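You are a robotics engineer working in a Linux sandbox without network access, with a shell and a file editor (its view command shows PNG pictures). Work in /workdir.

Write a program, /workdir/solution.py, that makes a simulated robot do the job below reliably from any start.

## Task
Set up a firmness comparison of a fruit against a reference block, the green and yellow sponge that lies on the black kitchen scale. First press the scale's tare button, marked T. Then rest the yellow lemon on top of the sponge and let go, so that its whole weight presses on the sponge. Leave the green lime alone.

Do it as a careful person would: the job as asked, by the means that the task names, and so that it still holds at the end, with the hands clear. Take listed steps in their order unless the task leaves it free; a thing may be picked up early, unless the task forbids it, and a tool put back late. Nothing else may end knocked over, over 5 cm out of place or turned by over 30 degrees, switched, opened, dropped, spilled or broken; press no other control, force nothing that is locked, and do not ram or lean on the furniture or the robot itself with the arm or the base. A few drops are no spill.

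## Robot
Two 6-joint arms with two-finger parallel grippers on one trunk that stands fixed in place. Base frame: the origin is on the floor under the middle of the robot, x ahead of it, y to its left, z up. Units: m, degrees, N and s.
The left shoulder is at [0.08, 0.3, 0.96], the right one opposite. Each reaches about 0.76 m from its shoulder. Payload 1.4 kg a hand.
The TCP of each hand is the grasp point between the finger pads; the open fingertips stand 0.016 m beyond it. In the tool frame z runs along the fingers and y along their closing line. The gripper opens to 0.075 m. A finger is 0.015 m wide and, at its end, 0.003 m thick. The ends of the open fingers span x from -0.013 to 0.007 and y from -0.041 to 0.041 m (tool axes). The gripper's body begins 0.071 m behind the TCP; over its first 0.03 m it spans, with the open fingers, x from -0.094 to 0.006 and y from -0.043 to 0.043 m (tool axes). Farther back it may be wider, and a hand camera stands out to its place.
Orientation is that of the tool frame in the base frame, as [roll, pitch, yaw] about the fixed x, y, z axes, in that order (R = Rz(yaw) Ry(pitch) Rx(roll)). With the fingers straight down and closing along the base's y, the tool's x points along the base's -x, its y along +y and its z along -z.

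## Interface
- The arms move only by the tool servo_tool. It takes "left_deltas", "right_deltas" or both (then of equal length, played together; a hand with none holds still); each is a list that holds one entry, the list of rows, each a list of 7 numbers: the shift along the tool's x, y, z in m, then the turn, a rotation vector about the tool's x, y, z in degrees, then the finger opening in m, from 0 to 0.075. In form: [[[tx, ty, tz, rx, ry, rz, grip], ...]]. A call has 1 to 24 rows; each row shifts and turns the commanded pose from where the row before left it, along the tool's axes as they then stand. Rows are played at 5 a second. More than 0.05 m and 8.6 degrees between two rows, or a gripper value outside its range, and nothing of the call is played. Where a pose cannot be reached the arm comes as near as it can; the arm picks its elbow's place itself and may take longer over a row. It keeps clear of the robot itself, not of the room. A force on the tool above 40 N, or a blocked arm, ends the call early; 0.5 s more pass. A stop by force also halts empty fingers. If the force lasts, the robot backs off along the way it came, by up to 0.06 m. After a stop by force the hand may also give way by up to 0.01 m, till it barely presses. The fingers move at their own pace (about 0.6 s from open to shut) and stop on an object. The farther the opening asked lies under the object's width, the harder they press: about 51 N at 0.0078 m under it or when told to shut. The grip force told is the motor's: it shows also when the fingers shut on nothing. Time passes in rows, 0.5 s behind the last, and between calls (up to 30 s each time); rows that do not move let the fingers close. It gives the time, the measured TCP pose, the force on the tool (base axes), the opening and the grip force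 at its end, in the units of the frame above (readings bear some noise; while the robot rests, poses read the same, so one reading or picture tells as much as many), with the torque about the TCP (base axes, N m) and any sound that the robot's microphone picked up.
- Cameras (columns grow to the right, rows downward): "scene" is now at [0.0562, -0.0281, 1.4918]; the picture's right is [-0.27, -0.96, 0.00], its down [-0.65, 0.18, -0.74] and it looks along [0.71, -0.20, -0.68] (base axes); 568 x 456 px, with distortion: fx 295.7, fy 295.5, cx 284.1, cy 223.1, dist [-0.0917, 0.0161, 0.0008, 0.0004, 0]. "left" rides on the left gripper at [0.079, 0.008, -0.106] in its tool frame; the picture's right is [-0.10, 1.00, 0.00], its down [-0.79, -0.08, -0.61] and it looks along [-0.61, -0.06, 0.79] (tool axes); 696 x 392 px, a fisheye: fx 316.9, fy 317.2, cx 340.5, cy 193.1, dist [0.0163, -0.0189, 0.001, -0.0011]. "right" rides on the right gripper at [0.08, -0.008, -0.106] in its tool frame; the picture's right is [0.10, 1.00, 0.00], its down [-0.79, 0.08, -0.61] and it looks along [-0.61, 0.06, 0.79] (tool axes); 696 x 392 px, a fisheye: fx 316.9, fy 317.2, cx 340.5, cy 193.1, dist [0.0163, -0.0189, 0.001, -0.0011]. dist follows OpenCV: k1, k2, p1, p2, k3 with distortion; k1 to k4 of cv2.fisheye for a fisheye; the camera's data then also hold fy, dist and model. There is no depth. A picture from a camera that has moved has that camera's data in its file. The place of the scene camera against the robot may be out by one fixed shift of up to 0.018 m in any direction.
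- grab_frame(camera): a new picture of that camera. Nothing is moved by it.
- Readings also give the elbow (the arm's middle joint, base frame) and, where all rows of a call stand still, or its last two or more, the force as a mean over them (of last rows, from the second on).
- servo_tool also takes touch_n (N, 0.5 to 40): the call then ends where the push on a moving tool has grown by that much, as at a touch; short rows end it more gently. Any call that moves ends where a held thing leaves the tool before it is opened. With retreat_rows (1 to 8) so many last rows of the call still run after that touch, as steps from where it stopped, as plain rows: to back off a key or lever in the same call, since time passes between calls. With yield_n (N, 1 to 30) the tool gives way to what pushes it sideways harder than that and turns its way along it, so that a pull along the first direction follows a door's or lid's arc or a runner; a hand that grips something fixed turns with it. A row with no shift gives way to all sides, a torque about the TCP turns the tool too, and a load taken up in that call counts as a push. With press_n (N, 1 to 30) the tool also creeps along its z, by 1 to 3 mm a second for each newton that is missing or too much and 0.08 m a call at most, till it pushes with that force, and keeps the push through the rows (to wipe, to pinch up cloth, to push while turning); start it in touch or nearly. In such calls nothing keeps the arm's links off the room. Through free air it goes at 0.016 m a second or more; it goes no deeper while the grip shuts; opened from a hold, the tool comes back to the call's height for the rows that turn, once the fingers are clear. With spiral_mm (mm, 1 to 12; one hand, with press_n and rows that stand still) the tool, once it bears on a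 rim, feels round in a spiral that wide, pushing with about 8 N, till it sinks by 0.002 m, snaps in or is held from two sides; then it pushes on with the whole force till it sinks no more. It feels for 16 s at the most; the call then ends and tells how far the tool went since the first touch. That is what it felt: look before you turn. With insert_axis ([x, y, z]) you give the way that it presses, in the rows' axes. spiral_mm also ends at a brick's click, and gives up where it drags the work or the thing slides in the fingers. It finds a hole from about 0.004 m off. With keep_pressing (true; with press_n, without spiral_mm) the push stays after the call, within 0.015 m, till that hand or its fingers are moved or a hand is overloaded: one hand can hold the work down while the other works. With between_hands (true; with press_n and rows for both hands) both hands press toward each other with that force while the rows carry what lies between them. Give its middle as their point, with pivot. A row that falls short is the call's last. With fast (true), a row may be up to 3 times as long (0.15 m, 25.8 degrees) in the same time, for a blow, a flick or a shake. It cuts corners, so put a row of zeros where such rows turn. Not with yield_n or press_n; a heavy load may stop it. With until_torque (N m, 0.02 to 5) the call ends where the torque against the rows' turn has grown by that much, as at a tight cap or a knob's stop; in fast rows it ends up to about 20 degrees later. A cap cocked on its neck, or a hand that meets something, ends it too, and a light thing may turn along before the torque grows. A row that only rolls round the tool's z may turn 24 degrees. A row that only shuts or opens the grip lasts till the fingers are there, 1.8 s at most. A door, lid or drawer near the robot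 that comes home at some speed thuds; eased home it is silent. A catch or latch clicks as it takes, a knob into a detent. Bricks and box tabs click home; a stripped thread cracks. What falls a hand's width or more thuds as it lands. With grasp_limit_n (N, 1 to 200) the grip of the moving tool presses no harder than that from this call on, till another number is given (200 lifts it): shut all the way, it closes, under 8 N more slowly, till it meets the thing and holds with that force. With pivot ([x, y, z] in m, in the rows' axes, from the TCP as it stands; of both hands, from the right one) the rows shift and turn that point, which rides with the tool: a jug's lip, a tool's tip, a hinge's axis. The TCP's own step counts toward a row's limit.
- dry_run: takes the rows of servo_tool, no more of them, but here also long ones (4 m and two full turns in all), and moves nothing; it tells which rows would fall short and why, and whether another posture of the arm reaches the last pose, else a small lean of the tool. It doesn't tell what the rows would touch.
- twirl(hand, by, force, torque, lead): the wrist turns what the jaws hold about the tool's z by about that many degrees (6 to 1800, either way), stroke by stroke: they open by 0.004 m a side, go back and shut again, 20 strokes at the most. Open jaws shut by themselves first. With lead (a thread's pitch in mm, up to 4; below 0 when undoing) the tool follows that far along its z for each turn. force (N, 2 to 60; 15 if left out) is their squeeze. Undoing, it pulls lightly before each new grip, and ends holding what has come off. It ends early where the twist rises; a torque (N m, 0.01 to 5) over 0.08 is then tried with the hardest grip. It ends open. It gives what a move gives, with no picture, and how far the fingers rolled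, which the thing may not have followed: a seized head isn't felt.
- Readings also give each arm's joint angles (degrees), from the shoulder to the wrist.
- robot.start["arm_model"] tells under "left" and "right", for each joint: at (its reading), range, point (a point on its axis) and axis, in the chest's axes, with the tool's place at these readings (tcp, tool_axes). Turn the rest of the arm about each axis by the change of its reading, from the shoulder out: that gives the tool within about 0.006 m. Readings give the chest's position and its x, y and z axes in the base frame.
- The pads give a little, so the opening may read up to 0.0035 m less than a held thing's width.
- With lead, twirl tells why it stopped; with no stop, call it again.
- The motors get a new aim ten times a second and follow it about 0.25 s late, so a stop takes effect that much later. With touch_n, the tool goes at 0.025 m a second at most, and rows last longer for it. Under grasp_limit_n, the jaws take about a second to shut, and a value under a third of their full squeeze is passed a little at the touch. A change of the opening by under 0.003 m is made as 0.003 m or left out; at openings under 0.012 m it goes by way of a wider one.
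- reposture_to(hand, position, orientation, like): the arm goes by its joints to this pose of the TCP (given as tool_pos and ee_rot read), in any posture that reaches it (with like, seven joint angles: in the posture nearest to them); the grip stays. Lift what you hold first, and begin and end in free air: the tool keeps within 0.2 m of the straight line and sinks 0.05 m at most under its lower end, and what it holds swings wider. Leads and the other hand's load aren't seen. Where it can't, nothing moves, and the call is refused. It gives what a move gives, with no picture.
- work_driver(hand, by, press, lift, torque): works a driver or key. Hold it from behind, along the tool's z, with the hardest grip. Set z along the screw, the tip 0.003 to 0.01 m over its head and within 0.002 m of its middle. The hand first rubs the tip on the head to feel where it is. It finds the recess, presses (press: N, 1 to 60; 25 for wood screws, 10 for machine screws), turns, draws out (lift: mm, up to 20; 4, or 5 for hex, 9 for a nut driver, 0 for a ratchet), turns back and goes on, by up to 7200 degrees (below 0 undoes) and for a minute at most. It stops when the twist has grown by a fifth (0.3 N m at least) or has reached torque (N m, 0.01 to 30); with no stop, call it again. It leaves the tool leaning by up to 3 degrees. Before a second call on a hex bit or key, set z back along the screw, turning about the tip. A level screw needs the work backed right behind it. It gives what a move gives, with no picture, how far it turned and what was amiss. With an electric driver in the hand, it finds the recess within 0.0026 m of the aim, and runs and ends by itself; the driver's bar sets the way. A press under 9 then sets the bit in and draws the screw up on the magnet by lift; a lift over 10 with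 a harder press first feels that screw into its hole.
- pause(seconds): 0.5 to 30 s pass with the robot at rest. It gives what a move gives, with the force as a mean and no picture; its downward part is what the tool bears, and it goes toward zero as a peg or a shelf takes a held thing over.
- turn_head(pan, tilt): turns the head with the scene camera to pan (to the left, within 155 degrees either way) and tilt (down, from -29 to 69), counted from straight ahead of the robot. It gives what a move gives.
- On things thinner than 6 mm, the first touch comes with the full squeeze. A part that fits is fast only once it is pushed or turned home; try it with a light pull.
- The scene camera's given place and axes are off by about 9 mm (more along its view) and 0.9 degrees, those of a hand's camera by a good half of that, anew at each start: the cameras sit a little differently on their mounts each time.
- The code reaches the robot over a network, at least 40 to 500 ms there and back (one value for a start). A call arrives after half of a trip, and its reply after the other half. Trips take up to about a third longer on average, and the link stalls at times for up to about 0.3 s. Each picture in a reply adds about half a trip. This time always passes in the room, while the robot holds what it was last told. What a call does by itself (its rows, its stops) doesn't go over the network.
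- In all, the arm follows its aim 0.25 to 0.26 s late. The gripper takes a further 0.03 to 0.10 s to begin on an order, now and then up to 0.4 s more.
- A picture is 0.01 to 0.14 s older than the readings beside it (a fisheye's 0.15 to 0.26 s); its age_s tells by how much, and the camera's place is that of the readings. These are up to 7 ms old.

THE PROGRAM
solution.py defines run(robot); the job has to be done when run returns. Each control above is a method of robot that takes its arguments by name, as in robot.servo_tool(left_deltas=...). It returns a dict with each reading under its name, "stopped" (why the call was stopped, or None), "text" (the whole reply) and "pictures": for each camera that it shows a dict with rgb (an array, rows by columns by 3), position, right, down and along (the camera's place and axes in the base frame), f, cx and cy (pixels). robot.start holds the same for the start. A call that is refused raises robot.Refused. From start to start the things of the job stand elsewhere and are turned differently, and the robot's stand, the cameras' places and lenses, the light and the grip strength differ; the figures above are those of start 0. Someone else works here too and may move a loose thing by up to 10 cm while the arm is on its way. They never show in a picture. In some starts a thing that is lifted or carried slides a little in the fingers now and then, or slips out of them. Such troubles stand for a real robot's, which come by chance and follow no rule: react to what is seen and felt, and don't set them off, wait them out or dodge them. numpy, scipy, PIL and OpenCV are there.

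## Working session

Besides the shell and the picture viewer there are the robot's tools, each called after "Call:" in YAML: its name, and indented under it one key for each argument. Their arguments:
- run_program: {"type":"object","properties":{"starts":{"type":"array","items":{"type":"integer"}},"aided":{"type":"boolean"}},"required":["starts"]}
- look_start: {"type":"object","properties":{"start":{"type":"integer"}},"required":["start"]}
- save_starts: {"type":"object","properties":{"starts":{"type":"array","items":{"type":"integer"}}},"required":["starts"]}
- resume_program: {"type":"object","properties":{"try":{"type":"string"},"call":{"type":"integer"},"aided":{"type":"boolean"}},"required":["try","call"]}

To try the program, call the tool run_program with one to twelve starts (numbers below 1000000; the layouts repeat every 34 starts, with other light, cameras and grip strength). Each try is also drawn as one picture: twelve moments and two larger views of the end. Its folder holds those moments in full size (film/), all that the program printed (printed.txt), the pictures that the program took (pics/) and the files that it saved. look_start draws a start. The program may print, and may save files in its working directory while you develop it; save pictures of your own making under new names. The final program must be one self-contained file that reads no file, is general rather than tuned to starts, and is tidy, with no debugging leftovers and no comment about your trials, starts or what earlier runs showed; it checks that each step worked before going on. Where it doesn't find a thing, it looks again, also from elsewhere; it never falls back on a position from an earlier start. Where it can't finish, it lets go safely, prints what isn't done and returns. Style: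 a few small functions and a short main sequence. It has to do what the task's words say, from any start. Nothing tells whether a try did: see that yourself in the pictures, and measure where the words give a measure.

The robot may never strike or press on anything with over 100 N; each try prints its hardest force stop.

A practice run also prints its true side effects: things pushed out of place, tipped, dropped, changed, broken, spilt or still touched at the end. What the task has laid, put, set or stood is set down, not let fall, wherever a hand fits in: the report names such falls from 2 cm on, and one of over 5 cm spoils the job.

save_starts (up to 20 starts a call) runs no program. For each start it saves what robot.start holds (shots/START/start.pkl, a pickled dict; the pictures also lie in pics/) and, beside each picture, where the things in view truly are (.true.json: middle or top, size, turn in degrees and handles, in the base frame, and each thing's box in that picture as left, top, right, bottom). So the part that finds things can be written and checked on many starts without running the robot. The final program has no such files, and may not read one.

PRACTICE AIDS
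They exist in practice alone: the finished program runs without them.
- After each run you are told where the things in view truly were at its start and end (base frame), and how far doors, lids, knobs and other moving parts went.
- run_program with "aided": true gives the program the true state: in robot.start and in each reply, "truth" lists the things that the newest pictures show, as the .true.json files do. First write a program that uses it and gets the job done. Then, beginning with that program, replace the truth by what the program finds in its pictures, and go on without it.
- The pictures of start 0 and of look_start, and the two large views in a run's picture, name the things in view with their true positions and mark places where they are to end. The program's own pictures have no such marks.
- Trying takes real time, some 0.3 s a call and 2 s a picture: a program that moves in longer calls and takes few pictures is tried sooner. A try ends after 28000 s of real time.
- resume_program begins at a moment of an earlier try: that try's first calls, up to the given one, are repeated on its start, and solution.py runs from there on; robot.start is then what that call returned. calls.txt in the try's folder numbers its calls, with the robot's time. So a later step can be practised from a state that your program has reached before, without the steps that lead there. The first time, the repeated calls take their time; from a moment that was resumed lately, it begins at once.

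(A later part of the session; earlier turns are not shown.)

Call:
run_program:
  starts: [0,2,3,5,7,25,26,27,32,17,22,24]
  aided: true

```text
start 0: the program ran to its end; ended at 330 s after 152 calls; force stops 0; side effects: none; picture: runs/011_start0/film.png
truly, at the start (base frame, m): kitchen scale tare button middle [0.531, 0.019, 0.929], slid to -0.0 (shut 0.0, open 0.002); lemon middle [0.546, -0.067, 0.938]; sponge middle [0.635, 0.074, 0.944]; lime middle [0.507, 0.234, 0.933]; measuring jug middle [0.51, -0.315, 0.982], turned -90.0 degrees; top sink run drawer middle [0.624, 0.105, 0.787], slid to 0.0 (shut 0.0, open 0.475); kitchen scale middle [0.617, 0.074, 0.919], turned -90.0 degrees; right sink run cupboard door middle [0.426, -0.445, 0.515], turned to 0.0 degrees (shut 0.0, open 94.0); kettle switch middle [0.649, -0.503, 0.948], turned to 0.0 degrees (shut 0.0, open 14.0); second sink run drawer middle [0.624, 0.105, 0.641], slid to 0.0 (shut 0.0, open 0.475)
truly, at the end (base frame, m): kitchen scale tare button middle [0.531, 0.019, 0.929], slid to -0.0 (shut 0.0, open 0.002); lemon middle [0.555, -0.079, 0.938]; sponge middle [0.635, 0.074, 0.944]; measuring jug middle [0.51, -0.315, 0.982], turned -90.0 degrees; lime middle [0.507, 0.234, 0.933]
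truly, parts that move: kitchen scale tare button slides from 0 (shut) to 2 (open) mm: -0 at the start, -0 to 1.6 on the way, -0 at the end; top sink run drawer slides from 0 (shut) to 475 (open) mm: 0 at the start, 0 to 0 on the way, 0 at the end; right sink run cupboard door turns from 0 (shut) to 94 (open) degrees: 0 at the start, 0 to 0 on the way, 0 at the end; kettle switch turns from 0 (shut) to 14 (open) degrees: 0 at the start, 0 to 0 on the way, 0 at the end; second sink run drawer slides from 0 (shut) to 475 (open) mm: 0 at the start, 0 to 0 on the way, 0 at the end; kettle lid turns from 0 (shut) to 82 (open) degrees: -0 at the start, -0 to -0 on the way, -0 at the end
Looking afresh: the left arm cannot reach far enough.
Looking afresh: the left arm cannot reach far enough.
Looking afresh: the left arm cannot reach far enough.
Looking afresh: the left arm cannot reach far enough.
Looking afresh: the left arm cannot reach far enough.
Looking afresh: the left arm cannot reach far enough.
Not done: the scale is tared, but the lemon was not seen resting on the sponge.

start 2: the program ran to its end; ended at 120 s after 68 calls; force stops 0; side effects: none; picture: runs/011_start2/film.png
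truly, at the start (base frame, m): kitchen scale tare button middle [0.531, 0.094, 0.929], slid to -0.0 (shut 0.0, open 0.002); lemon middle [0.624, -0.002, 0.938]; sponge middle [0.635, 0.149, 0.944]; lime middle [0.507, 0.309, 0.933]; measuring jug middle [0.51, -0.365, 0.982], turned -90.0 degrees; kitchen scale middle [0.617, 0.149, 0.919], turned -90.0 degrees; top sink run drawer middle [0.624, 0.055, 0.787], slid to 0.0 (shut 0.0, open 0.475); kettle switch middle [0.649, -0.553, 0.948], turned to 0.0 degrees (shut 0.0, open 14.0); right sink run cupboard door middle [0.426, -0.495, 0.515], turned to 0.0 degrees (shut 0.0, open 94.0); kettle base middle [0.721, -0.468, 0.921], turned -70.0 degrees
truly, at the end (base frame, m): kitchen scale tare button middle [0.531, 0.094, 0.929], slid to -0.0 (shut 0.0, open 0.002); lemon middle [0.631, 0.147, 0.987]; sponge middle [0.636, 0.149, 0.944]; measuring jug middle [0.51, -0.365, 0.982], turned -90.0 degrees; lime middle [0.507, 0.309, 0.933]
truly, parts that move: kitchen scale tare button slides from 0 (shut) to 2 (open) mm: -0 at the start, -0 to 1.5 on the way, -0 at the end; top sink run drawer slides from 0 (shut) to 475 (open) mm: 0 at the start, 0 to 0 on the way, 0 at the end; kettle switch turns from 0 (shut) to 14 (open) degrees: 0 at the start, 0 to 0 on the way, 0 at the end; right sink run cupboard door turns from 0 (shut) to 94 (open) degrees: 0 at the start, 0 to 0 on the way, 0 at the end; second sink run drawer slides from 0 (shut) to 475 (open) mm: 0 at the start, 0 to 0 on the way, 0 at the end; third sink run drawer slides from 0 (shut) to 475 (open) mm: 0 at the start, 0 to 0 on the way, 0 at the end
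Done: the scale is tared and the lemon rests on the sponge.

start 3: the program ran to its end; ended at 519 s after 236 calls; force stops 0; side effects: none; picture: runs/011_start3/film.png
truly, at the start (base frame, m): kitchen scale tare button middle [0.531, 0.054, 0.929], slid to -0.0 (shut 0.0, open 0.002); lemon middle [0.564, -0.088, 0.938]; sponge middle [0.635, 0.109, 0.944]; lime middle [0.507, 0.269, 0.933]; measuring jug middle [0.51, -0.265, 0.982], turned -90.0 degrees; top sink run drawer middle [0.624, 0.155, 0.787], slid to 0.0 (shut 0.0, open 0.475); kitchen scale middle [0.617, 0.109, 0.919], turned -90.0 degrees; kettle switch middle [0.649, -0.453, 0.948], turned to 0.0 degrees (shut 0.0, open 14.0); right sink run cupboard door middle [0.426, -0.395, 0.515], turned to 0.0 degrees (shut 0.0, open 94.0); kettle base middle [0.721, -0.368, 0.921], turned -70.0 degrees; second sink run drawer middle [0.624, 0.155, 0.641], slid to 0.0 (shut 0.0, open 0.475); kettle middle [0.732, -0.398, 1.024], turned -70.0 degrees
truly, at the end (base frame, m): kitchen scale tare button middle [0.531, 0.054, 0.929], slid to -0.0 (shut 0.0, open 0.002); lemon middle [0.504, -0.066, 0.938]; sponge middle [0.635, 0.109, 0.944]; measuring jug middle [0.51, -0.266, 0.982], turned -90.0 degrees; lime middle [0.507, 0.269, 0.933]
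truly, parts that move: kitchen scale tare button slides from 0 (shut) to 2 (open) mm: -0 at the start, -0 to 2 on the way, -0 at the end; top sink run drawer slides from 0 (shut) to 475 (open) mm: 0 at the start, 0 to 0 on the way, 0 at the end; kettle switch turns from 0 (shut) to 14 (open) degrees: 0 at the start, 0 to 0 on the way, 0 at the end; right sink run cupboard door turns from 0 (shut) to 94 (open) degrees: 0 at the start, 0 to 0 on the way, 0 at the end; second sink run drawer slides from 0 (shut) to 475 (open) mm: 0 at the start, 0 to 0 on the way, 0 at the end; kettle lid turns from 0 (shut) to 82 (open) degrees: -0 at the start, -0 to -0 on the way, -0 at the end
Looking afresh: the sponge is not where it was.
Looking afresh: the sponge is not where it was.
Looking afresh: the sponge is not where it was.
Looking afresh: the sponge is not where it was.
Looking afresh: the sponge is not where it was.
Looking afresh: the left arm cannot reach far enough.
Not done: the scale is tared, but the lemon was not seen resting on the sponge.

start 5: the program ran to its end; ended at 307 s after 162 calls; force stops 0; side effects: none; picture: runs/011_start5/film.png
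truly, at the start (base frame, m): kitchen scale tare button middle [0.531, 0.058, 0.929], slid to -0.0 (shut 0.0, open 0.002); lemon middle [0.607, -0.04, 0.938]; sponge middle [0.635, 0.113, 0.944]; lime middle [0.507, 0.273, 0.933]; measuring jug middle [0.51, -0.265, 0.982], turned -90.0 degrees; top sink run drawer middle [0.624, 0.155, 0.787], slid to 0.0 (shut 0.0, open 0.475); kitchen scale middle [0.617, 0.113, 0.919], turned -90.0 degrees; kettle switch middle [0.649, -0.453, 0.948], turned to 0.0 degrees (shut 0.0, open 14.0); right sink run cupboard door middle [0.426, -0.395, 0.515], turned to 0.0 degrees (shut 0.0, open 94.0); kettle base middle [0.721, -0.368, 0.921], turned -70.0 degrees; second sink run drawer middle [0.624, 0.155, 0.641], slid to 0.0 (shut 0.0, open 0.475); kettle middle [0.732, -0.398, 1.024], turned -70.0 degrees
truly, at the end (base frame, m): lemon middle [0.627, -0.027, 0.938]; sponge middle [0.643, 0.114, 0.944]; measuring jug middle [0.51, -0.265, 0.982], turned -90.0 degrees; lime middle [0.507, 0.273, 0.933]; kettle switch middle [0.649, -0.453, 0.948], turned to 0.0 degrees (shut 0.0, open 14.0)
truly, parts that move: kitchen scale tare button slides from 0 (shut) to 2 (open) mm: -0 at the start, -0 to 2 on the way, -0 at the end; top sink run drawer slides from 0 (shut) to 475 (open) mm: 0 at the start, 0 to 0 on the way, 0 at the end; kettle switch turns from 0 (shut) to 14 (open) degrees: 0 at the start, 0 to 0 on the way, 0 at the end; right sink run cupboard door turns from 0 (shut) to 94 (open) degrees: 0 at the start, 0 to 0 on the way, 0 at the end; second sink run drawer slides from 0 (shut) to 475 (open) mm: 0 at the start, 0 to 0 on the way, 0 at the end; kettle lid turns from 0 (shut) to 82 (open) degrees: -0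 at the start, -0 to -0 on the way, -0 at the end
Looking afresh: the left arm cannot reach far enough.
Looking afresh: the left arm cannot reach far enough.
Looking afresh: the left arm cannot reach far enough.
Looking afresh: the lemon is not between the fingers.
Looking afresh: the left arm cannot reach far enough.
Looking afresh: the right arm cannot reach far enough.
Not done: the scale is tared, but the lemon was not seen resting on the sponge.

start 7: the program ran to its end; ended at 384 s after 171 calls; force stops 0; side effects: none; picture: runs/011_start7/film.png
truly, at the start (base frame, m): kitchen scale tare button middle [0.481, -0.007, 0.929], slid to -0.0 (shut 0.0, open 0.002); lemon middle [0.59, -0.136, 0.938]; sponge middle [0.585, 0.048, 0.944]; lime middle [0.457, 0.208, 0.933]; measuring jug middle [0.46, -0.365, 0.982], turned -90.0 degrees; kettle switch middle [0.599, -0.553, 0.948], turned to 0.0 degrees (shut 0.0, open 14.0); kitchen scale middle [0.567, 0.048, 0.919], turned -90.0 degrees; top sink run drawer middle [0.574, 0.055, 0.787], slid to 0.0 (shut 0.0, open 0.475); kettle lid middle [0.673, -0.471, 1.125], turned to -0.0 degrees (shut 0.0, open 82.0); kettle middle [0.682, -0.498, 1.024], turned -70.0 degrees; kettle base middle [0.671, -0.468, 0.921], turned -70.0 degrees
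truly, at the end (base frame, m): kitchen scale tare button middle [0.481, -0.007, 0.929], slid to -0.0 (shut 0.0, open 0.002); lemon middle [0.52, -0.01, 0.956]; sponge middle [0.585, 0.048, 0.944]; measuring jug middle [0.46, -0.365, 0.982], turned -90.0 degrees; kettle switch middle [0.599, -0.553, 0.948], turned to 0.0 degrees (shut 0.0, open 14.0); kettle lid middle [0.673, -0.471, 1.125], turned to -0.0 degrees (shut 0.0, open 82.0); lime middle [0.457, 0.208, 0.933]
truly, parts that move: kitchen scale tare button slides from 0 (shut) to 2 (open) mm: -0 at the start, -0 to 2 on the way, -0 at the end; kettle switch turns from 0 (shut) to 14 (open) degrees: 0 at the start, 0 to 0 on the way, 0 at the end; top sink run drawer slides from 0 (shut) to 475 (open) mm: 0 at the start, 0 to 0 on the way, 0 at the end; kettle lid turns from 0 (shut) to 82 (open) degrees: -0 at the start, -0 to -0 on the way, -0 at the end; second sink run drawer slides from 0 (shut) to 475 (open) mm: 0 at the start, 0 to 0 on the way, 0 at the end
Looking afresh: the sponge is not where it was.
Looking afresh: the sponge is not where it was.
Looking afresh: the sponge is not where it was.
Looking afresh: the sponge is not where it was.
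Looking afresh: the right arm cannot reach far enough.
Looking afresh: the left arm cannot reach far enough.
Not done: the scale is tared, but the lemon was not seen resting on the sponge.

start 25: the program ran to its end; ended at 135 s after 61 calls; force stops 0; side effects: none; picture: runs/011_start25/film.png
truly, at the start (base frame, m): kitchen scale tare button middle [0.468, -0.04, 0.929], slid to -0.0 (shut 0.0, open 0.002); lemon middle [0.535, -0.134, 0.938]; sponge middle [0.572, 0.015, 0.944]; lime middle [0.444, 0.175, 0.933]; measuring jug middle [0.51, -0.465, 0.982], turned -90.0 degrees; kitchen scale middle [0.554, 0.015, 0.919], turned -90.0 degrees; top sink run drawer middle [0.624, -0.045, 0.787], slid to 0.0 (shut 0.0, open 0.475)
truly, at the end (base frame, m): kitchen scale tare button middle [0.468, -0.04, 0.929], slid to -0.0 (shut 0.0, open 0.002); lemon middle [0.568, 0.014, 0.986]; sponge middle [0.572, 0.015, 0.944]; measuring jug middle [0.51, -0.465, 0.982], turned -90.0 degrees; lime middle [0.444, 0.175, 0.933]
truly, parts that move: kitchen scale tare button slides from 0 (shut) to 2 (open) mm: -0 at the start, -0 to 2 on the way, -0 at the end; top sink run drawer slides from 0 (shut) to 475 (open) mm: 0 at the start, 0 to 0 on the way, 0 at the end; second sink run drawer slides from 0 (shut) to 475 (open) mm: 0 at the start, 0 to 0 on the way, 0 at the end
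Done: the scale is tared and the lemon rests on the sponge.

start 26: the program ran to its end; ended at 175 s after 100 calls; force stops 0; side effects: none; picture: runs/011_start26/film.png
truly, at the start (base frame, m): kitchen scale tare button middle [0.531, -0.071, 0.929], slid to -0.0 (shut 0.0, open 0.002); lemon middle [0.426, -0.206, 0.938]; sponge middle [0.635, -0.016, 0.944]; measuring jug middle [0.51, -0.415, 0.982], turned -90.0 degrees; lime middle [0.507, 0.144, 0.933]; kitchen scale middle [0.617, -0.016, 0.919], turned -90.0 degrees; top sink run drawer middle [0.624, 0.005, 0.787], slid to 0.0 (shut 0.0, open 0.475)
truly, at the end (base frame, m): kitchen scale tare button middle [0.531, -0.071, 0.929], slid to -0.0 (shut 0.0, open 0.002); lemon middle [0.593, -0.017, 0.956]; sponge middle [0.662, -0.025, 0.944]; measuring jug middle [0.51, -0.415, 0.982], turned -90.0 degrees
truly, parts that move: kitchen scale tare button slides from 0 (shut) to 2 (open) mm: -0 at the start, -0 to 2 on the way, -0 at the end; top sink run drawer slides from 0 (shut) to 475 (open) mm: 0 at the start, 0 to 0 on the way, 0 at the end; second sink run drawer slides from 0 (shut) to 475 (open) mm: 0 at the start, 0 to 0 on the way, 0 at the end; kettle lid turns from 0 (shut) to 82 (open) degrees: -0 at the start, -0 to -0 on the way, -0 at the end; kettle switch turns from 0 (shut) to 14 (open) degrees: 0 at the start, 0 to 0 on the way, 0 at the end
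Looking afresh: the left arm cannot reach far enough.
Looking afresh: the left arm cannot reach far enough.
Looking afresh: the left arm cannot reach far enough.
Looking afresh: the left arm cannot reach far enough.
Looking afresh: the left arm cannot reach far enough.
Looking afresh: the right arm stopped short: None.
Not done: the scale is tared, but the lemon was not seen resting on the sponge.

start 27: the program ran to its end; ended at 163 s after 93 calls; force stops 0; side effects: none; picture: runs/011_start27/film.png
truly, at the start (base frame, m): kitchen scale tare button middle [0.512, 0.01, 0.929], slid to -0.0 (shut 0.0, open 0.002); lemon middle [0.556, -0.223, 0.938]; sponge middle [0.616, 0.065, 0.944]; lime middle [0.488, 0.225, 0.933]; measuring jug middle [0.46, -0.415, 0.982], turned -90.0 degrees; kitchen scale middle [0.598, 0.065, 0.919], turned -90.0 degrees; kettle switch middle [0.599, -0.603, 0.948], turned to 0.0 degrees (shut 0.0, open 14.0)
truly, at the end (base frame, m): kitchen scale tare button middle [0.512, 0.01, 0.929], slid to -0.0 (shut 0.0, open 0.002); lemon middle [0.615, 0.072, 0.986]; sponge middle [0.617, 0.065, 0.944]; measuring jug middle [0.46, -0.415, 0.982], turned -90.0 degrees; lime middle [0.488, 0.225, 0.933]; kettle switch middle [0.599, -0.603, 0.948], turned to 0.0 degrees (shut 0.0, open 14.0); kettle lid middle [0.673, -0.521, 1.125], turned to -0.0 degrees (shut 0.0, open 82.0)
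truly, parts that move: kitchen scale tare button slides from 0 (shut) to 2 (open) mm: -0 at the start, -0 to 2 on the way, -0 at the end; kettle switch turns from 0 (shut) to 14 (open) degrees: 0 at the start, 0 to 0 on the way, 0 at the end; kettle lid turns from 0 (shut) to 82 (open) degrees: -0 at the start, -0 to -0 on the way, -0 at the end; top sink run drawer slides from 0 (shut) to 475 (open) mm: 0 at the start, 0 to 0 on the way, 0 at the end; second sink run drawer slides from 0 (shut) to 475 (open) mm: 0 at the start, 0 to 0 on the way, 0 at the end
Done: the scale is tared and the lemon rests on the sponge.

start 32: the program ran to its end; ended at 252 s after 124 calls; force stops 0; side effects: none; picture: runs/011_start32/film.png
truly, at the start (base frame, m): kitchen scale tare button middle [0.531, -0.04, 0.929], slid to -0.0 (shut 0.0, open 0.002); lemon middle [0.588, -0.207, 0.938]; sponge middle [0.635, 0.015, 0.944]; measuring jug middle [0.51, -0.365, 0.982], turned -90.0 degrees; lime middle [0.507, 0.175, 0.933]; top sink run drawer middle [0.624, 0.055, 0.787], slid to 0.0 (shut 0.0, open 0.475); kitchen scale middle [0.617, 0.015, 0.919], turned -90.0 degrees; kettle switch middle [0.649, -0.553, 0.948], turned to 0.0 degrees (shut 0.0, open 14.0); right sink run cupboard door middle [0.426, -0.495, 0.515], turned to 0.0 degrees (shut 0.0, open 94.0)
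truly, at the end (base frame, m): kitchen scale tare button middle [0.531, -0.04, 0.929], slid to -0.0 (shut 0.0, open 0.002); lemon middle [0.588, -0.207, 0.938]; sponge middle [0.635, 0.015, 0.944]; measuring jug middle [0.51, -0.365, 0.982], turned -90.0 degrees
truly, parts that move: kitchen scale tare button slides from 0 (shut) to 2 (open) mm: -0 at the start, -0 to -0 on the way, -0 at the end; top sink run drawer slides from 0 (shut) to 475 (open) mm: 0 at the start, 0 to 0 on the way, 0 at the end; kettle switch turns from 0 (shut) to 14 (open) degrees: 0 at the start, 0 to 0 on the way, 0 at the end; right sink run cupboard door turns from 0 (shut) to 94 (open) degrees: 0 at the start, 0 to 0 on the way, 0 at the end; second sink run drawer slides from 0 (shut) to 475 (open) mm: 0 at the start, 0 to 0 on the way, 0 at the end; kettle lid turns from 0 (shut) to 82 (open) degrees: -0 at the start, -0 to -0 on the way, -0 at the end
Looking afresh: the scale is not where it was.
Looking afresh: the right arm stopped short: None.
Looking afresh: the right arm stopped short: None.
Looking afresh: the scale is not where it was.
Looking afresh: the display does not read 0.
Looking afresh: the display does not read 0.
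Not done: the scale is not tared, and the lemon is not on the sponge.

start 17: the program ran to its end; ended at 113 s after 62 calls; force stops 0; side effects: none; picture: runs/011_start17/film.png
truly, at the start (base frame, m): kitchen scale tare button middle [0.481, 0.151, 0.929], slid to -0.0 (shut 0.0, open 0.002); lemon middle [0.583, 0.004, 0.938]; sponge middle [0.585, 0.206, 0.944]; lime middle [0.457, 0.366, 0.933]; measuring jug middle [0.46, -0.315, 0.982], turned -90.0 degrees; kitchen scale middle [0.567, 0.206, 0.919], turned -90.0 degrees; kettle switch middle [0.599, -0.503, 0.948], turned to 0.0 degrees (shut 0.0, open 14.0); top sink run drawer middle [0.574, 0.105, 0.787], slid to 0.0 (shut 0.0, open 0.475); kettle middle [0.682, -0.448, 1.024], turned -70.0 degrees; kettle lid middle [0.673, -0.421, 1.125], turned to -0.0 degrees (shut 0.0, open 82.0)
truly, at the end (base frame, m): kitchen scale tare button middle [0.481, 0.151, 0.929], slid to -0.0 (shut 0.0, open 0.002); lemon middle [0.581, 0.207, 0.987]; sponge middle [0.585, 0.206, 0.944]; measuring jug middle [0.46, -0.315, 0.982], turned -90.0 degrees; lime middle [0.457, 0.366, 0.933]; kettle switch middle [0.599, -0.503, 0.948], turned to 0.0 degrees (shut 0.0, open 14.0); kettle lid middle [0.673, -0.421, 1.125], turned to -0.0 degrees (shut 0.0, open 82.0)
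truly, parts that move: kitchen scale tare button slides from 0 (shut) to 2 (open) mm: -0 at the start, -0 to 2 on the way, -0 at the end; kettle switch turns from 0 (shut) to 14 (open) degrees: 0 at the start, 0 to 0 on the way, 0 at the end; top sink run drawer slides from 0 (shut) to 475 (open) mm: 0 at the start, 0 to 0 on the way, 0 at the end; kettle lid turns from 0 (shut) to 82 (open) degrees: -0 at the start, -0 to -0 on the way, -0 at the end; second sink run drawer slides from 0 (shut) to 475 (open) mm: 0 at the start, 0 to 0 on the way, 0 at the end; third sink run drawer slides from 0 (shut) to 475 (open) mm: 0 at the start, 0 to 0 on the way, 0 at the end
Done: the scale is tared and the lemon rests on the sponge.

start 22: the program ran to its end; ended at 356 s after 185 calls; force stops 0; side effects: none; picture: runs/011_start22/film.png
truly, at the start (base frame, m): kitchen scale tare button middle [0.443, 0.01, 0.929], slid to -0.0 (shut 0.0, open 0.002); lemon middle [0.466, -0.226, 0.938]; sponge middle [0.547, 0.065, 0.944]; lime middle [0.419, 0.225, 0.933]; measuring jug middle [0.51, -0.415, 0.982], turned -90.0 degrees; kitchen scale middle [0.529, 0.065, 0.919], turned -90.0 degrees; top sink run drawer middle [0.624, 0.005, 0.787], slid to 0.0 (shut 0.0, open 0.475); orange middle [0.723, -0.147, 0.953]
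truly, at the end (base frame, m): kitchen scale tare button middle [0.443, 0.01, 0.929], slid to -0.0 (shut 0.0, open 0.002); lemon middle [0.483, -0.214, 0.938]; sponge middle [0.547, 0.065, 0.944]; measuring jug middle [0.51, -0.415, 0.982], turned -90.0 degrees; lime middle [0.419, 0.225, 0.933]
truly, parts that move: kitchen scale tare button slides from 0 (shut) to 2 (open) mm: -0 at the start, -0 to 2 on the way, -0 at the end; top sink run drawer slides from 0 (shut) to 475 (open) mm: 0 at the start, 0 to 0 on the way, 0 at the end; second sink run drawer slides from 0 (shut) to 475 (open) mm: 0 at the start, 0 to 0 on the way, 0 at the end; kettle lid turns from 0 (shut) to 82 (open) degrees: -0 at the start, -0 to -0 on the way, -0 at the end; kettle switch turns from 0 (shut) to 14 (open) degrees: 0 at the start, 0 to 0 on the way, 0 at the end
Looking afresh: the sponge is not where it was.
Looking afresh: the sponge is not where it was.
Looking afresh: the sponge is not where it was.
Looking afresh: the sponge is not where it was.
Looking afresh: the sponge is not where it was.
Looking afresh: the sponge is not where it was.
Not done: the scale is tared, but the lemon was not seen resting on the sponge.

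start 24: the program ran to its end; ended at 118 s after 65 calls; force stops 0; side effects: none; picture: runs/011_start24/film.png
truly, at the start (base frame, m): kitchen scale tare button middle [0.494, 0.06, 0.929], slid to -0.0 (shut 0.0, open 0.002); lemon middle [0.468, -0.109, 0.938]; sponge middle [0.598, 0.115, 0.944]; lime middle [0.47, 0.275, 0.933]; measuring jug middle [0.51, -0.365, 0.982], turned -90.0 degrees; kitchen scale middle [0.58, 0.115, 0.919], turned -90.0 degrees; top sink run drawer middle [0.624, 0.055, 0.787], slid to 0.0 (shut 0.0, open 0.475); kettle switch middle [0.649, -0.553, 0.948], turned to 0.0 degrees (shut 0.0, open 14.0); right sink run cupboard door middle [0.426, -0.495, 0.515], turned to 0.0 degrees (shut 0.0, open 94.0); kettle base middle [0.721, -0.468, 0.921], turned -70.0 degrees
truly, at the end (base frame, m): kitchen scale tare button middle [0.494, 0.06, 0.929], slid to -0.0 (shut 0.0, open 0.002); lemon middle [0.597, 0.122, 0.987]; sponge middle [0.598, 0.115, 0.944]; measuring jug middle [0.51, -0.365, 0.982], turned -90.0 degrees; lime middle [0.47, 0.275, 0.933]
truly, parts that move: kitchen scale tare button slides from 0 (shut) to 2 (open) mm: -0 at the start, -0 to 1.9 on the way, -0 at the end; top sink run drawer slides from 0 (shut) to 475 (open) mm: 0 at the start, 0 to 0 on the way, 0 at the end; kettle switch turns from 0 (shut) to 14 (open) degrees: 0 at the start, 0 to 0 on the way, 0 at the end; right sink run cupboard door turns from 0 (shut) to 94 (open) degrees: 0 at the start, 0 to 0 on the way, 0 at the end; second sink run drawer slides from 0 (shut) to 475 (open) mm: 0 at the start, 0 to 0 on the way, 0 at the end
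Done: the scale is tared and the lemon rests on the sponge.
```

```bash
cd /workdir && for s in 0 26; do echo == $s; cut -c1-150 runs/011_start$s/trace.txt | head -64; done
```

```text
== 0
1    left t 1.9 pos [ 289.   301.5 1036.3] lag [ 0.4  0.7 -3.7] F [-0.3, -0.8, -3.5] w 0.075 0.1
2    left t 5.1 pos [ 242.8  481.3 1154.9] lag [ 0.3 -1.2 -5.3] F [0.7, -0.5, -2.6] w 0.075 0.0
3    right t 7.2 pos [ 279.6 -243.7 1036.4] lag [ 0.1  0.2 -3.6] F [-1.8, -0.7, -4.9] w 0.075 0.0
4    right t 11.0 pos [ 242.5 -481.2 1154.9] lag [ 0.   1.3 -5.3] F [0.8, 2.2, -4.6] w 0.075 0.1
6 find_scale [511.5  58.9 926.5] [-0.  3. -0.] 0.79
6 find_sponge [603.9  57.8 959.3] [-0. -0. -0.] 0.82
6 find_lemon [486.  -73.9 987.6] [  0.   0. -64.] 0.72
6 find_lemon [511.4 -76.1 954.4] [  0.   0. -82.] 0.89
6 find_lemon [525.3 -78.1 938.3] [  0.   0. -84.] 0.98
6 plan_press left (-20, 42) 
9    left t 25.0 pos [ 393.8   61.3 1142.9] lag [-1.8  1.6  2.8] F [0.3, -0.3, 1.9] w 0.075 0.0
10 lens_shift [-4.5 -2.1  0.4] 
11    left t 27.4 pos [424.   38.  995.6] lag [-1.   2.2  0.5] F [-1.5, 1.5, -0.2] w 0.075 0.0
12    left t 32.8 pos [424.   37.9 995.7] lag [-1.   2.1  0.6] F [-1.1, 1.8, 0.0] w 0.0 0.1
13 find_scale [526.   59.7 941.9] [ 0. -2.  1.] 0.96
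14    left t 36.5 pos [519.9   4.9 986.5] lag [-1.  -0.6  3.3] F [-5.9, 4.3, -2.7] w 0.0 0.1
15    left t 37.6 pos [521.2   7.7 985.6] lag [ 0.4 -0.7  5.3] F [1.0, -2.2, 1.0] w 0.0 0.1
16    left t 38.6 pos [519.1   8.9 978.9] lag [-0.3  0.5  0.5] F [3.3, -2.9, 2.1] w 0.0 0.2
17 find_scale [537.1  66.3 935.7] [-0. -1. -1.] 0.99
18    left t 40.7 pos [528.8  13.6 968.9] lag [-0.5 -0.   8.4] F [-0.6, -0.3, 1.0] w 0.0 0.0
19    left t 41.8 pos [528.6  14.5 958.9] lag [-0.8  0.2  6.5] F [-0.3, -0.2, 1.3] w 0.0 0.1
20    left t 42.9 pos [529.1  14.7 957.8] lag [-0.6  0.7  3.5] F [-3.1, 0.7, 0.0] w 0.0 0.2
21 find_scale [534.6  67.2 936.2] [-1. -2. -1.] 0.99
22    [text] 44.9 ['heard: click']
22    left t 44.9 pos [529.2  14.3 956.3] lag [ 2.2 -0.2  6.1] F [7.1, -3.8, 4.6] w 0.0 0.1
23    left t 46.3 pos [529.4  13.9 955.3] lag [ 2.4 -0.6  9.1] F [6.5, -3.5, 4.9] w 0.0 0.0
24    left t 48.7 pos [ 503.9   25.1 1000.5] lag [  2.    1.5 -11.1] F [1.1, 0.1, -2.5] w 0.0 0.0
25 find_scale [534.9  63.3 937.8] [-1. -3. -2.] 0.99
25 shows_zero True 
27    left t 57.6 pos [ 245.3  482.8 1160.3] lag [2.8 0.3 0.1] F [0.9, -0.6, 1.3] w 0.0 0.1
28    left t 59.0 pos [ 244.   483.1 1159.9] lag [ 1.5  0.6 -0.3] F [1.4, 0.0, 3.7] w 0.075 0.0
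30 find_scale [512.   59.1 926.5] [-0.  3. -0.] 0.77
30 find_sponge [604.5  58.  959.3] [ 0. -0. -2.] 0.83
30 find_lemon [486.2 -74.  987.6] [ -0.   0. -64.] 0.73
30 find_lemon [511.4 -75.9 954.4] [  0.   0. -82.] 0.88
30 find_lemon [525.4 -78.  938.3] [ -0.   0. -84.] 0.98
32 find_scale [534.9  63.1 926.5] [-0.  3. -0.] 0.77
32 find_sponge [628.6  62.3 959.4] [ 0. -1. -0.] 0.86
32 find_lemon [508.9 -69.5 987.6] [  0.   0. -64.] 0.72
32 find_lemon [534.3 -71.8 954.4] [  0.   0. -82.] 0.89
32 find_lemon [548.2 -73.8 938.4] [ -0.   0. -84.] 0.98
32 plan_move left (-50, 50) None (-20, 58) 
34    left t 77.3 pos [ 467.     6.9 1172. ] lag [ 0.2  4.  -2.3] F [0.6, -0.1, 1.7] w 0.075 0.1
35    left t 79.1 pos [505.1 -17.4 998.4] lag [1.2 3.6 2.2] F [-4.6, 3.8, -1.7] w 0.075 0.1
36 find_lemon [543.8 -77.2 954.3] [ 0.  1. 92.] 0.84
37    left t 81.5 pos [517.6 -45.3 990. ] lag [2.  3.3 2.6] F [-5.2, 4.4, -3.5] w 0.075 0.0
38 find_lemon [543.9 -77.3 953.6] [ 1.  1. 93.] 0.83
39    left t 83.9 pos [530.6 -61.7 969.4] lag [1.  4.2 2.4] F [-9.3, 7.5, -2.2] w 0.075 0.0
40 find_lemon [544.2 -77.7 952.2] [  0.  -1. -88.] 0.72
41    left t 86.0 pos [545.5 -77.9 953.9] lag [2.3 4.  4. ] F [-10.1, 7.6, -2.8] w 0.075 0.1
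42    left t 87.0 pos [545.3 -78.1 954.6] lag [3.3 3.6 6.4] F [-0.1, 1.0, 0.5] w 0.075 0.1
43    left t 88.0 pos [544.2 -78.2 949.7] lag [3.3 3.  3.9] F [1.6, -1.2, 1.4] w 0.075 0.0
44 find_lemon [549.1 -74.3 950.5] [ -0.  -5. 170.] 0.65
44 in_hand [-0.6  6.2 -0.3] [140.  40. -56.] 
45    left t 91.6 pos [543.  -77.6 947.5] lag [2.1 3.6 1.7] F [-3.6, 3.3, 0.3] w 0.062 11.0
45 in_hand [-3.1  6.8 -0.8] [140.  40. -56.] 
47    left t 96.7 pos [545.9 -79.5 939.4] lag [-1.8  1.7 -7.1] F [-2.8, 1.5, 1.4] w 0.0748 0.0
48    left t 99.5 pos [500.5 -29.6 984. ] lag [ -2.9  -1.2 -20.4] F [8.3, -6.7, 1.6] w 0.0748 0.1
50    left t 108.4 pos [ 239.7  483.4 1145.6] lag [ -2.8   0.9 -14.6] F [0.7, -1.4, 1.6] w 0.0748 0.1
52 find_scale [534.9  63.3 926.5] [-0.  3. -0.] 0.77
52 find_sponge [627.1  62.3 959.3] [ 0. -0. -1.] 0.82
52 find_lemon [509.7 -72.2 987.6] [  0.   0. -57.] 0.72
52 find_lemon [535.  -75.2 954.5] [ -0.   0. -73.] 0.89
52 find_lemon [549.  -77.4 938.3] [ -0.   0. -76.] 0.98
== 26
1    left t 1.8 pos [ 288.2  301.5 1036.2] lag [ 1.2 -0.8 -3.8] F [3.6, 0.6, 0.4] w 0.075 0.0
2    left t 4.7 pos [ 240.9  482.2 1155.5] lag [-1.6 -0.3 -4.7] F [1.8, -0.6, 1.1] w 0.075 0.1
3    right t 6.5 pos [ 286.1 -302.2 1036. ] lag [-1.1 -0.6 -4. ] F [-3.4, -0.1, -4.4] w 0.075 0.0
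4    right t 9.4 pos [ 244.  -480.  1154.8] lag [ 1.5  2.5 -5.4] F [-0.4, 0.2, -4.4] w 0.075 0.0
6 find_scale [519.8 -19.9 927.1] [ 0.  1. -0.] 0.93
6 find_sponge [618.1 -20.2 959.7] [-0. -0. -0.] 0.80
6 find_lemon [ 380.3 -193.1  987.7] [ -0.   0. -88.] 0.77
6 find_lemon [ 400.9 -203.9  955.4] [  0.   0. -97.] 0.98
6 find_lemon [ 412.  -210.2  938.9] [ -0.  -0. -99.] 0.96
6 plan_press right (0, 38) 
9    right t 21.4 pos [ 397.6  -98.8 1143.2] lag [-3.  -0.6  2.6] F [-3.0, -1.4, -2.2] w 0.075 0.1
10 lens_shift [1.5 0.9 5.4] 
11    right t 23.1 pos [ 432.8  -74.5 1005.3] lag [0.7 0.4 3.4] F [-0.8, 0.8, -0.7] w 0.075 0.0
12    right t 28.5 pos [ 433.1  -75.  1005. ] lag [ 1.  -0.1  3.1] F [-0.9, -0.4, 0.0] w 0.0 0.0
13 find_scale [529.2 -16.2 939.5] [ 2.  1. -7.] 0.96
14    right t 31.2 pos [515.7 -68.6 980.8] lag [0.3 2.3 3.9] F [-10.2, -5.5, -3.1] w 0.0 0.1
15    right t 32.0 pos [516.7 -70.  981.3] lag [0.8 3.4 5.3] F [1.8, 3.2, 2.4] w 0.0 0.1
16 find_scale [535.2 -12.  936.5] [ 3.  0. -4.] 0.97
17    right t 33.5 pos [523.6 -69.1 961.3] lag [0.  1.3 7.7] F [-1.5, -0.1, 0.3] w 0.0 0.1
18    right t 34.2 pos [524.  -68.  958.6] lag [-0.3  0.3  7.3] F [-4.5, -4.0, -1.4] w 0.0 0.2
19 find_scale [536.3 -10.5 933.9] [ 4. -0. -2.] 0.96
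20    [text] 35.9 ['heard: click']
20    right t 35.9 pos [528.  -66.  950.2] lag [ 0.4 -0.1 10. ] F [0.3, -0.1, 2.5] w 0.0 0.0
21    right t 37.1 pos [528.2 -65.7 948.7] lag [ 0.6  0.2 12.5] F [2.0, 2.2, 4.6] w 0.0 0.1
22    right t 39.2 pos [503.2 -65.1 996.7] lag [  1.1   0.8 -10.1] F [1.1, -1.0, -2.9] w 0.0 0.0
23 find_scale [536.8  -8.2 935.5] [ 4. -1. -2.] 0.99
23 shows_zero True 
25    right t 47.2 pos [ 245.8 -482.1 1160.8] lag [3.3 0.4 0.6] F [2.2, 0.2, 2.5] w 0.0 0.0
26    right t 48.6 pos [ 245.1 -482.5 1161.2] lag [ 2.6 -0.   1. ] F [2.4, -0.6, 1.0] w 0.0746 0.0
28 find_scale [519.7 -19.8 927.1] [ 0.  1. -0.] 0.91
28 find_sponge [617.3 -20.5 959.7] [-0. -0. -1.] 0.78
28 find_lemon [ 380.5 -193.2  987.7] [ -0.   0. -88.] 0.77
28 find_lemon [ 401.  -203.9  955.4] [  0.   0. -98.] 0.98
28 find_lemon [ 412.1 -210.2  938.9] [ -0.  -0. -99.] 0.95
30 find_scale [536.6  -8.2 927.2] [ 0.  1. -0.] 0.90
30 find_sponge [633.7  -8.6 959.7] [-0. -0. -0.] 0.79
30 find_lemon [ 397.3 -181.3  987.6] [  0.   0. -88.] 0.77
30 find_lemon [ 417.9 -192.2  955.5] [  0.   0. -97.] 0.98
30 find_lemon [ 429.  -198.5  938.9] [ -0.  -0. -98.] 0.95
30 plan_move right (70, 50) None (30, 62) 
32    right t 64.5 pos [ 374.3 -257.2 1103.8] lag [-0.2  0.5  2.1] F [0.0, 1.4, 0.5] w 0.0746 0.1
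33    right t 66.0 pos [ 405.3 -262.8 1000. ] lag [-0.1  0.5  3.3] F [-2.6, 1.6, -0.2] w 0.0746 0.1
34 find_lemon [ 423.  -206.5  938.7] [-0. -1. 80.] 0.92
35    right t 67.8 pos [ 409.5 -247.1  977.1] lag [ 0.8 -0.5  6.3] F [1.8, -3.1, 2.7] w 0.0746 0.1
36    right t 68.5 pos [ 408.8 -245.   973.6] lag [1.  0.7 5.9] F [-0.5, -1.3, 1.4] w 0.0746 0.0
37 find_lemon [ 423.2 -203.8  939.9] [-0. -1. 80.] 0.85
38    right t 70.2 pos [ 417.2 -222.7  956.5] lag [ 1.6 -0.3  6.4] F [0.9, -1.0, 2.3] w 0.0746 0.1
39 find_lemon [ 423.1 -202.3  939.4] [ 0. -2. 83.] 0.82
40    right t 71.9 pos [ 423.3 -201.7  939.3] lag [1.8 0.3 6.3] F [0.0, -0.7, 1.9] w 0.0746 0.0
41 find_lemon [ 421.9 -201.4  940.5] [ 0. -2. 94.] 0.75
41 in_hand [-0.8  1.4 -0.9] [-154.  -43.  147.] 
42    right t 75.0 pos [ 423.3 -201.2  936.3] lag [1.8 0.8 3.3] F [-2.1, -0.2, 0.9] w 0.055 10.9
42 in_hand [-2.8  1.2 -3.2] [-155.  -43.  147.] 
44    right t 82.2 pos [ 556.2  -55.1 1021.2] lag [-4.2 -4.2 -9.5] F [-5.0, -3.0, -2.6] w 0.0548 10.7
45 find_lemon [ 553.5  -59.5 1024.3] [ -3. -11.  12.] 0.58
45 in_hand [-0.4 -2.4 -5.4] [ 154.  -45. -154.] 
45 find_sponge [596.3 -21.9 968.5] [  3. -10.   1.] 0.43
46    right t 83.8 pos [ 568.8  -33.6 1008.7] lag [-5.  -4.6 -9.4] F [-6.8, -3.2, -3.0] w 0.0548 10.3
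47 find_lemon [ 566.2  -37.3 1011.6] [ -3. -11.  13.] 0.55
47 in_hand [-0.4 -1.9 -5.1] [ 156.  -46. -156.] 
47 find_sponge [603.  -17.9 962.8] [  4. -14.   4.] 0.43
48    right t 85.5 pos [592.  -20.5 991.5] lag [-5.6 -4.8 -9.5] F [-7.1, -2.7, -2.7] w 0.0548 10.1
50    right t 90.1 pos [598.7 -16.8 985.9] lag [1.  0.4 0.6] F [-0.2, 0.3, 2.3] w 0.0748 0.0
51    right t 92.6 pos [ 532.8  -53.7 1019.7] lag [ 3.9  3.2 -7.9] F [4.9, 2.9, 0.2] w 0.0748 0.0
```

```bash
cd /workdir && cut -c1-150 runs/011_start32/trace.txt | head -70; tail -25 runs/011_start26/trace.txt | cut -c1-150
```

```text
1    left t 1.8 pos [ 288.3  300.1 1035.4] lag [ 2.3 -0.6 -4.6] F [-0.3, 0.1, -2.8] w 0.0749 0.1
2    left t 4.8 pos [ 241.1  481.4 1154.6] lag [-1.4 -1.1 -5.6] F [0.0, -1.6, -3.4] w 0.0749 0.1
3    right t 6.6 pos [ 283.3 -299.6 1036.9] lag [-1.2  0.5 -3.1] F [0.6, -0.6, -2.6] w 0.0749 0.1
4    right t 9.6 pos [ 240.5 -481.7 1156.9] lag [-2.   0.8 -3.3] F [-1.6, 0.9, -4.0] w 0.0749 0.1
6 find_scale [548.   12.  928.1] [-0. -0.  1.] 0.95
6 find_sponge [652.8  13.5 959.8] [  0.   1. 174.] 0.61
6 find_lemon [ 561.3 -196.5  987.8] [  0.  -0. 138.] 0.83
6 find_lemon [ 592.7 -208.7  956.8] [  0.   0. 130.] 0.98
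6 find_lemon [ 611.  -215.8  939.1] [ -0.   0. 127.] 0.90
6 plan_press right (20, 42) 
9    right t 21.6 pos [ 426.9  -95.5 1148.5] lag [-1.7 -0.4  3.2] F [-0.3, 0.6, 1.3] w 0.0749 0.1
10 lens_shift [-5.4 -2.3 14.1] 
11    right t 23.4 pos [ 461.3  -74.7 1000.8] lag [-0.8  0.2  4. ] F [-1.8, -1.7, 2.6] w 0.0749 0.0
12    right t 28.6 pos [461.2 -74.8 997.7] lag [-0.9  0.1  0.9] F [-1.1, -0.1, 0.4] w 0.0 46.0
13 find_scale [541.9  11.4 915.9] [-0.  1. -1.] 0.97
14    right t 31.3 pos [530.1 -49.1 956. ] lag [-4.7 -2.5 -1.1] F [-5.7, -3.3, -2.2] w 0.0 45.9
15    right t 32.1 pos [537.5 -44.9 961.8] lag [-1.3 -1.1  2.6] F [-5.8, -2.6, -1.9] w 0.0 46.0
16    right t 32.9 pos [535.6 -45.8 956. ] lag [ 0.6 -0.5  0.7] F [3.3, 2.5, 0.9] w 0.0 46.2
17 find_scale [539.9  13.9 919.9] [-0.  1. -1.] 0.96
18    right t 34.2 pos [531.7 -45.3 942.5] lag [ 0.7 -1.9 -1.7] F [2.2, -0.3, 2.2] w 0.0 46.1
19    right t 35.0 pos [531.7 -45.3 942.5] lag [ 0.7 -3.4 -4.2] F [0.6, -0.2, -0.9] w 0.0 46.3
20    right t 35.7 pos [530.5 -43.1 943.4] lag [-0.5 -2.7 -5.9] F [-5.0, -3.9, -2.1] w 0.0 45.5
21 find_scale [563.4 -32.  917.3] [-3. 10.  1.] 0.75
23    right t 44.2 pos [ 240.9 -481.9 1158.6] lag [-1.6  0.6 -1.6] F [-1.3, 0.6, -2.4] w 0.0 45.8
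24    right t 45.5 pos [ 240.9 -481.7 1158.5] lag [-1.6  0.8 -1.7] F [0.4, -0.2, 1.5] w 0.0749 0.1
26 find_scale [548.   11.9 928.1] [-0. -0.  1.] 0.95
26 find_sponge [653.1  13.  959.9] [  0.   0. 174.] 0.61
26 find_lemon [ 561.2 -196.5  987.8] [  0.  -0. 138.] 0.83
26 find_lemon [ 592.4 -208.6  956.8] [ -0.   0. 131.] 0.98
26 find_lemon [ 610.7 -215.7  939.1] [ -0.   0. 127.] 0.91
26 plan_press right (10, 46) 
28    right t 57.8 pos [ 420.7  -84.2 1140. ] lag [-3.3 -2.4  1.3] F [-0.2, -0.9, 0.5] w 0.0749 0.1
29    right t 59.4 pos [453.  -58.7 991.6] lag [-0.7  1.3  1.4] F [2.1, 0.9, 2.0] w 0.0749 0.1
30    right t 64.6 pos [454.2 -58.8 989.7] lag [ 0.5  1.2 -0.5] F [-0.6, 0.3, 0.8] w 0.0 0.0
31 find_scale [542.5   8.7 917.4] [-0.  1. -0.] 0.97
32    right t 67.3 pos [529.8 -54.2 958.5] lag [-3.6 -5.  -0.8] F [-6.2, -3.1, -0.6] w 0.0 0.1
33    right t 68.1 pos [536.7 -47.  961.3] lag [-0.8 -4.2  1.6] F [-5.5, -3.9, -1.3] w 0.0 0.1
34    right t 68.9 pos [536.7 -47.  960.6] lag [ 2.1 -3.3  3.5] F [2.1, 0.4, 2.4] w 0.0 0.2
35 find_scale [545.7 -23.9 897.7] [-0.  1. -1.] 0.84
36    [text] 70.9 ['heard: click']
36    right t 70.9 pos [548.3 -72.7 936.5] lag [13.8  4.6 18. ] F [4.9, 2.8, 4.1] w 0.0 0.1
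37    right t 72.1 pos [542.6 -78.3 935.1] lag [20.7  7.2 31.9] F [5.0, 3.4, 4.1] w 0.0 0.1
38    right t 73.1 pos [544.6 -76.8 933.5] lag [0. 0. 0.] F [4.5, 2.3, 5.4] w 0.0 0.2
40    right t 82.9 pos [ 262.2 -478.2 1189.7] lag [19.7  4.3 29.5] F [0.7, -1.2, 2.8] w 0.0 0.1
41    right t 84.5 pos [ 261.5 -478.8 1189.9] lag [19.   3.7 29.7] F [-1.1, 1.2, -3.5] w 0.0746 0.1
43 find_scale [548.3  12.1 928. ] [-0. -0.  1.] 0.95
43 find_sponge [651.9  14.1 959.8] [ 0. -1.  9.] 0.61
43 find_lemon [ 561.3 -196.5  987.8] [  0.  -0. 138.] 0.83
43 find_lemon [ 592.7 -208.7  956.7] [ -0.   0. 130.] 0.98
43 find_lemon [ 610.9 -215.7  939.1] [ -0.   0. 126.] 0.90
43 plan_press right (10, 46) 
45    right t 96.5 pos [ 426.   -83.5 1114.2] lag [  1.8  -1.9 -24.5] F [-0.5, -1.8, 0.3] w 0.0746 0.0
46    right t 98.2 pos [433.1 -71.6 961.7] lag [-20.8 -11.8 -28.5] F [-0.1, -0.2, 1.1] w 0.0746 0.2
47    right t 103.4 pos [432.9 -71.8 957.6] lag [0. 0. 0.] F [0.3, -1.0, 1.4] w 0.0 0.0
49    right t 111.8 pos [ 243.2 -478.2 1160.4] lag [0.7 4.3 0.2] F [1.2, -0.1, 2.5] w 0.0 0.0
50    right t 113.2 pos [ 243.2 -479.4 1159.8] lag [ 0.7  3.1 -0.4] F [0.9, 1.9, -2.2] w 0.0746 0.1
52 find_scale [548.1  12.  928.1] [-0. -0.  1.] 0.95
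52 find_sponge [653.   13.3 959.8] [  0.   1. 174.] 0.59
52 find_lemon [ 561.4 -196.5  987.8] [  0.  -0. 138.] 0.83
52 find_lemon [ 592.6 -208.7  956.7] [ -0.   0. 130.] 0.99
52 find_lemon [ 610.8 -215.8  939.1] [ -0.   0. 127.] 0.91
52 plan_press right (10, 46) 
54    right t 125.3 pos [ 422.1  -78.7 1143.3] lag [-2.   3.   4.5] F [-1.0, -1.6, 1.0] w 0.0746 0.0
55    right t 126.9 pos [454.1 -57.7 992.1] lag [0.2 2.2 1.9] F [-1.4, 0.2, 1.0] w 0.0746 0.0
56    right t 132.3 pos [454.2 -57.9 992. ] lag [0.3 2.  1.8] F [-1.4, -0.3, 0.3] w 0.0 0.0
57 find_scale [542.    7.9 917.8] [-0.  1. -0.] 0.97
58    right t 135.0 pos [529.6 -50.6 957.7] lag [-3.4  0.2  0.1] F [-8.4, -4.5, -2.2] w 0.0 0.0
59    right t 135.8 pos [535.2 -47.1 961.1] lag [-1.5  1.7  1.9] F [-6.6, -3.7, -1.0] w 0.0 0.1
60    right t 136.5 pos [535.2 -47.2 961.4] lag [0.4 3.3 4. ] F [0.8, 0.9, 2.5] w 0.0 0.2
61 find_scale [539.7  12.5 921.1] [-0.  1. -1.] 0.96
83 find_scale [536.7  -8.2 927.2] [ 0.  1. -0.] 0.90
83 find_sponge [643.5 -25.2 959.3] [-0.  0. 66.] 0.47
83 find_lemon [568.8  -8.8 988.1] [  -0.    0. -165.] 0.59
83 find_lemon None 0.47
83 find_lemon None 0.45
85 find_lemon [567.5  -9.4 988.1] [  -0.    0. -167.] 0.58
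85 find_lemon None 0.46
85 find_lemon None 0.44
87 find_lemon None 0.47
87 find_lemon None 0.45
87 find_lemon None 0.43
90 find_scale [537.6  -8.2 927. ] [-0.  1. -0.] 0.83
90 find_sponge [643.7 -25.5 959.4] [-0.  0. 65.] 0.47
90 find_lemon [569.3  -8.4 988.1] [  -0.    0. -163.] 0.58
90 find_lemon None 0.48
90 find_lemon None 0.45
92 find_lemon [567.7  -9.1 988.1] [  -0.    0. -166.] 0.60
92 find_lemon [605.  -13.4 955.7] [ 0. -0. 52.] 0.48
92 plan_move right (20, 54) None (20, 62) 
94    right t 159.3 pos [ 492.2  -61.3 1175.9] lag [-3.1  1.8 -8.7] F [-1.5, -0.9, 1.1] w 0.0748 0.0
95    right t 160.9 pos [ 536.8  -35.8 1005.2] lag [ 0.2  2.5 -3.4] F [-0.1, 0.1, 0.6] w 0.0748 0.1
96 find_lemon [574.1 -14.1 897.2] [ 0.  0. 50.] 0.53
97    right t 163.7 pos [540.9 -25.2 949.7] lag [ 8.8  6.6 16.8] F [1.0, -0.1, 4.1] w 0.0748 0.2
98    right t 164.9 pos [545.3 -19.5 947.8] lag [0. 0. 0.] F [1.8, -0.2, 5.4] w 0.0748 0.2
100    right t 175.2 pos [ 254.  -471.7 1192.5] lag [11.5 10.8 32.3] F [3.0, -0.9, 5.2] w 0.0748 0.0
```

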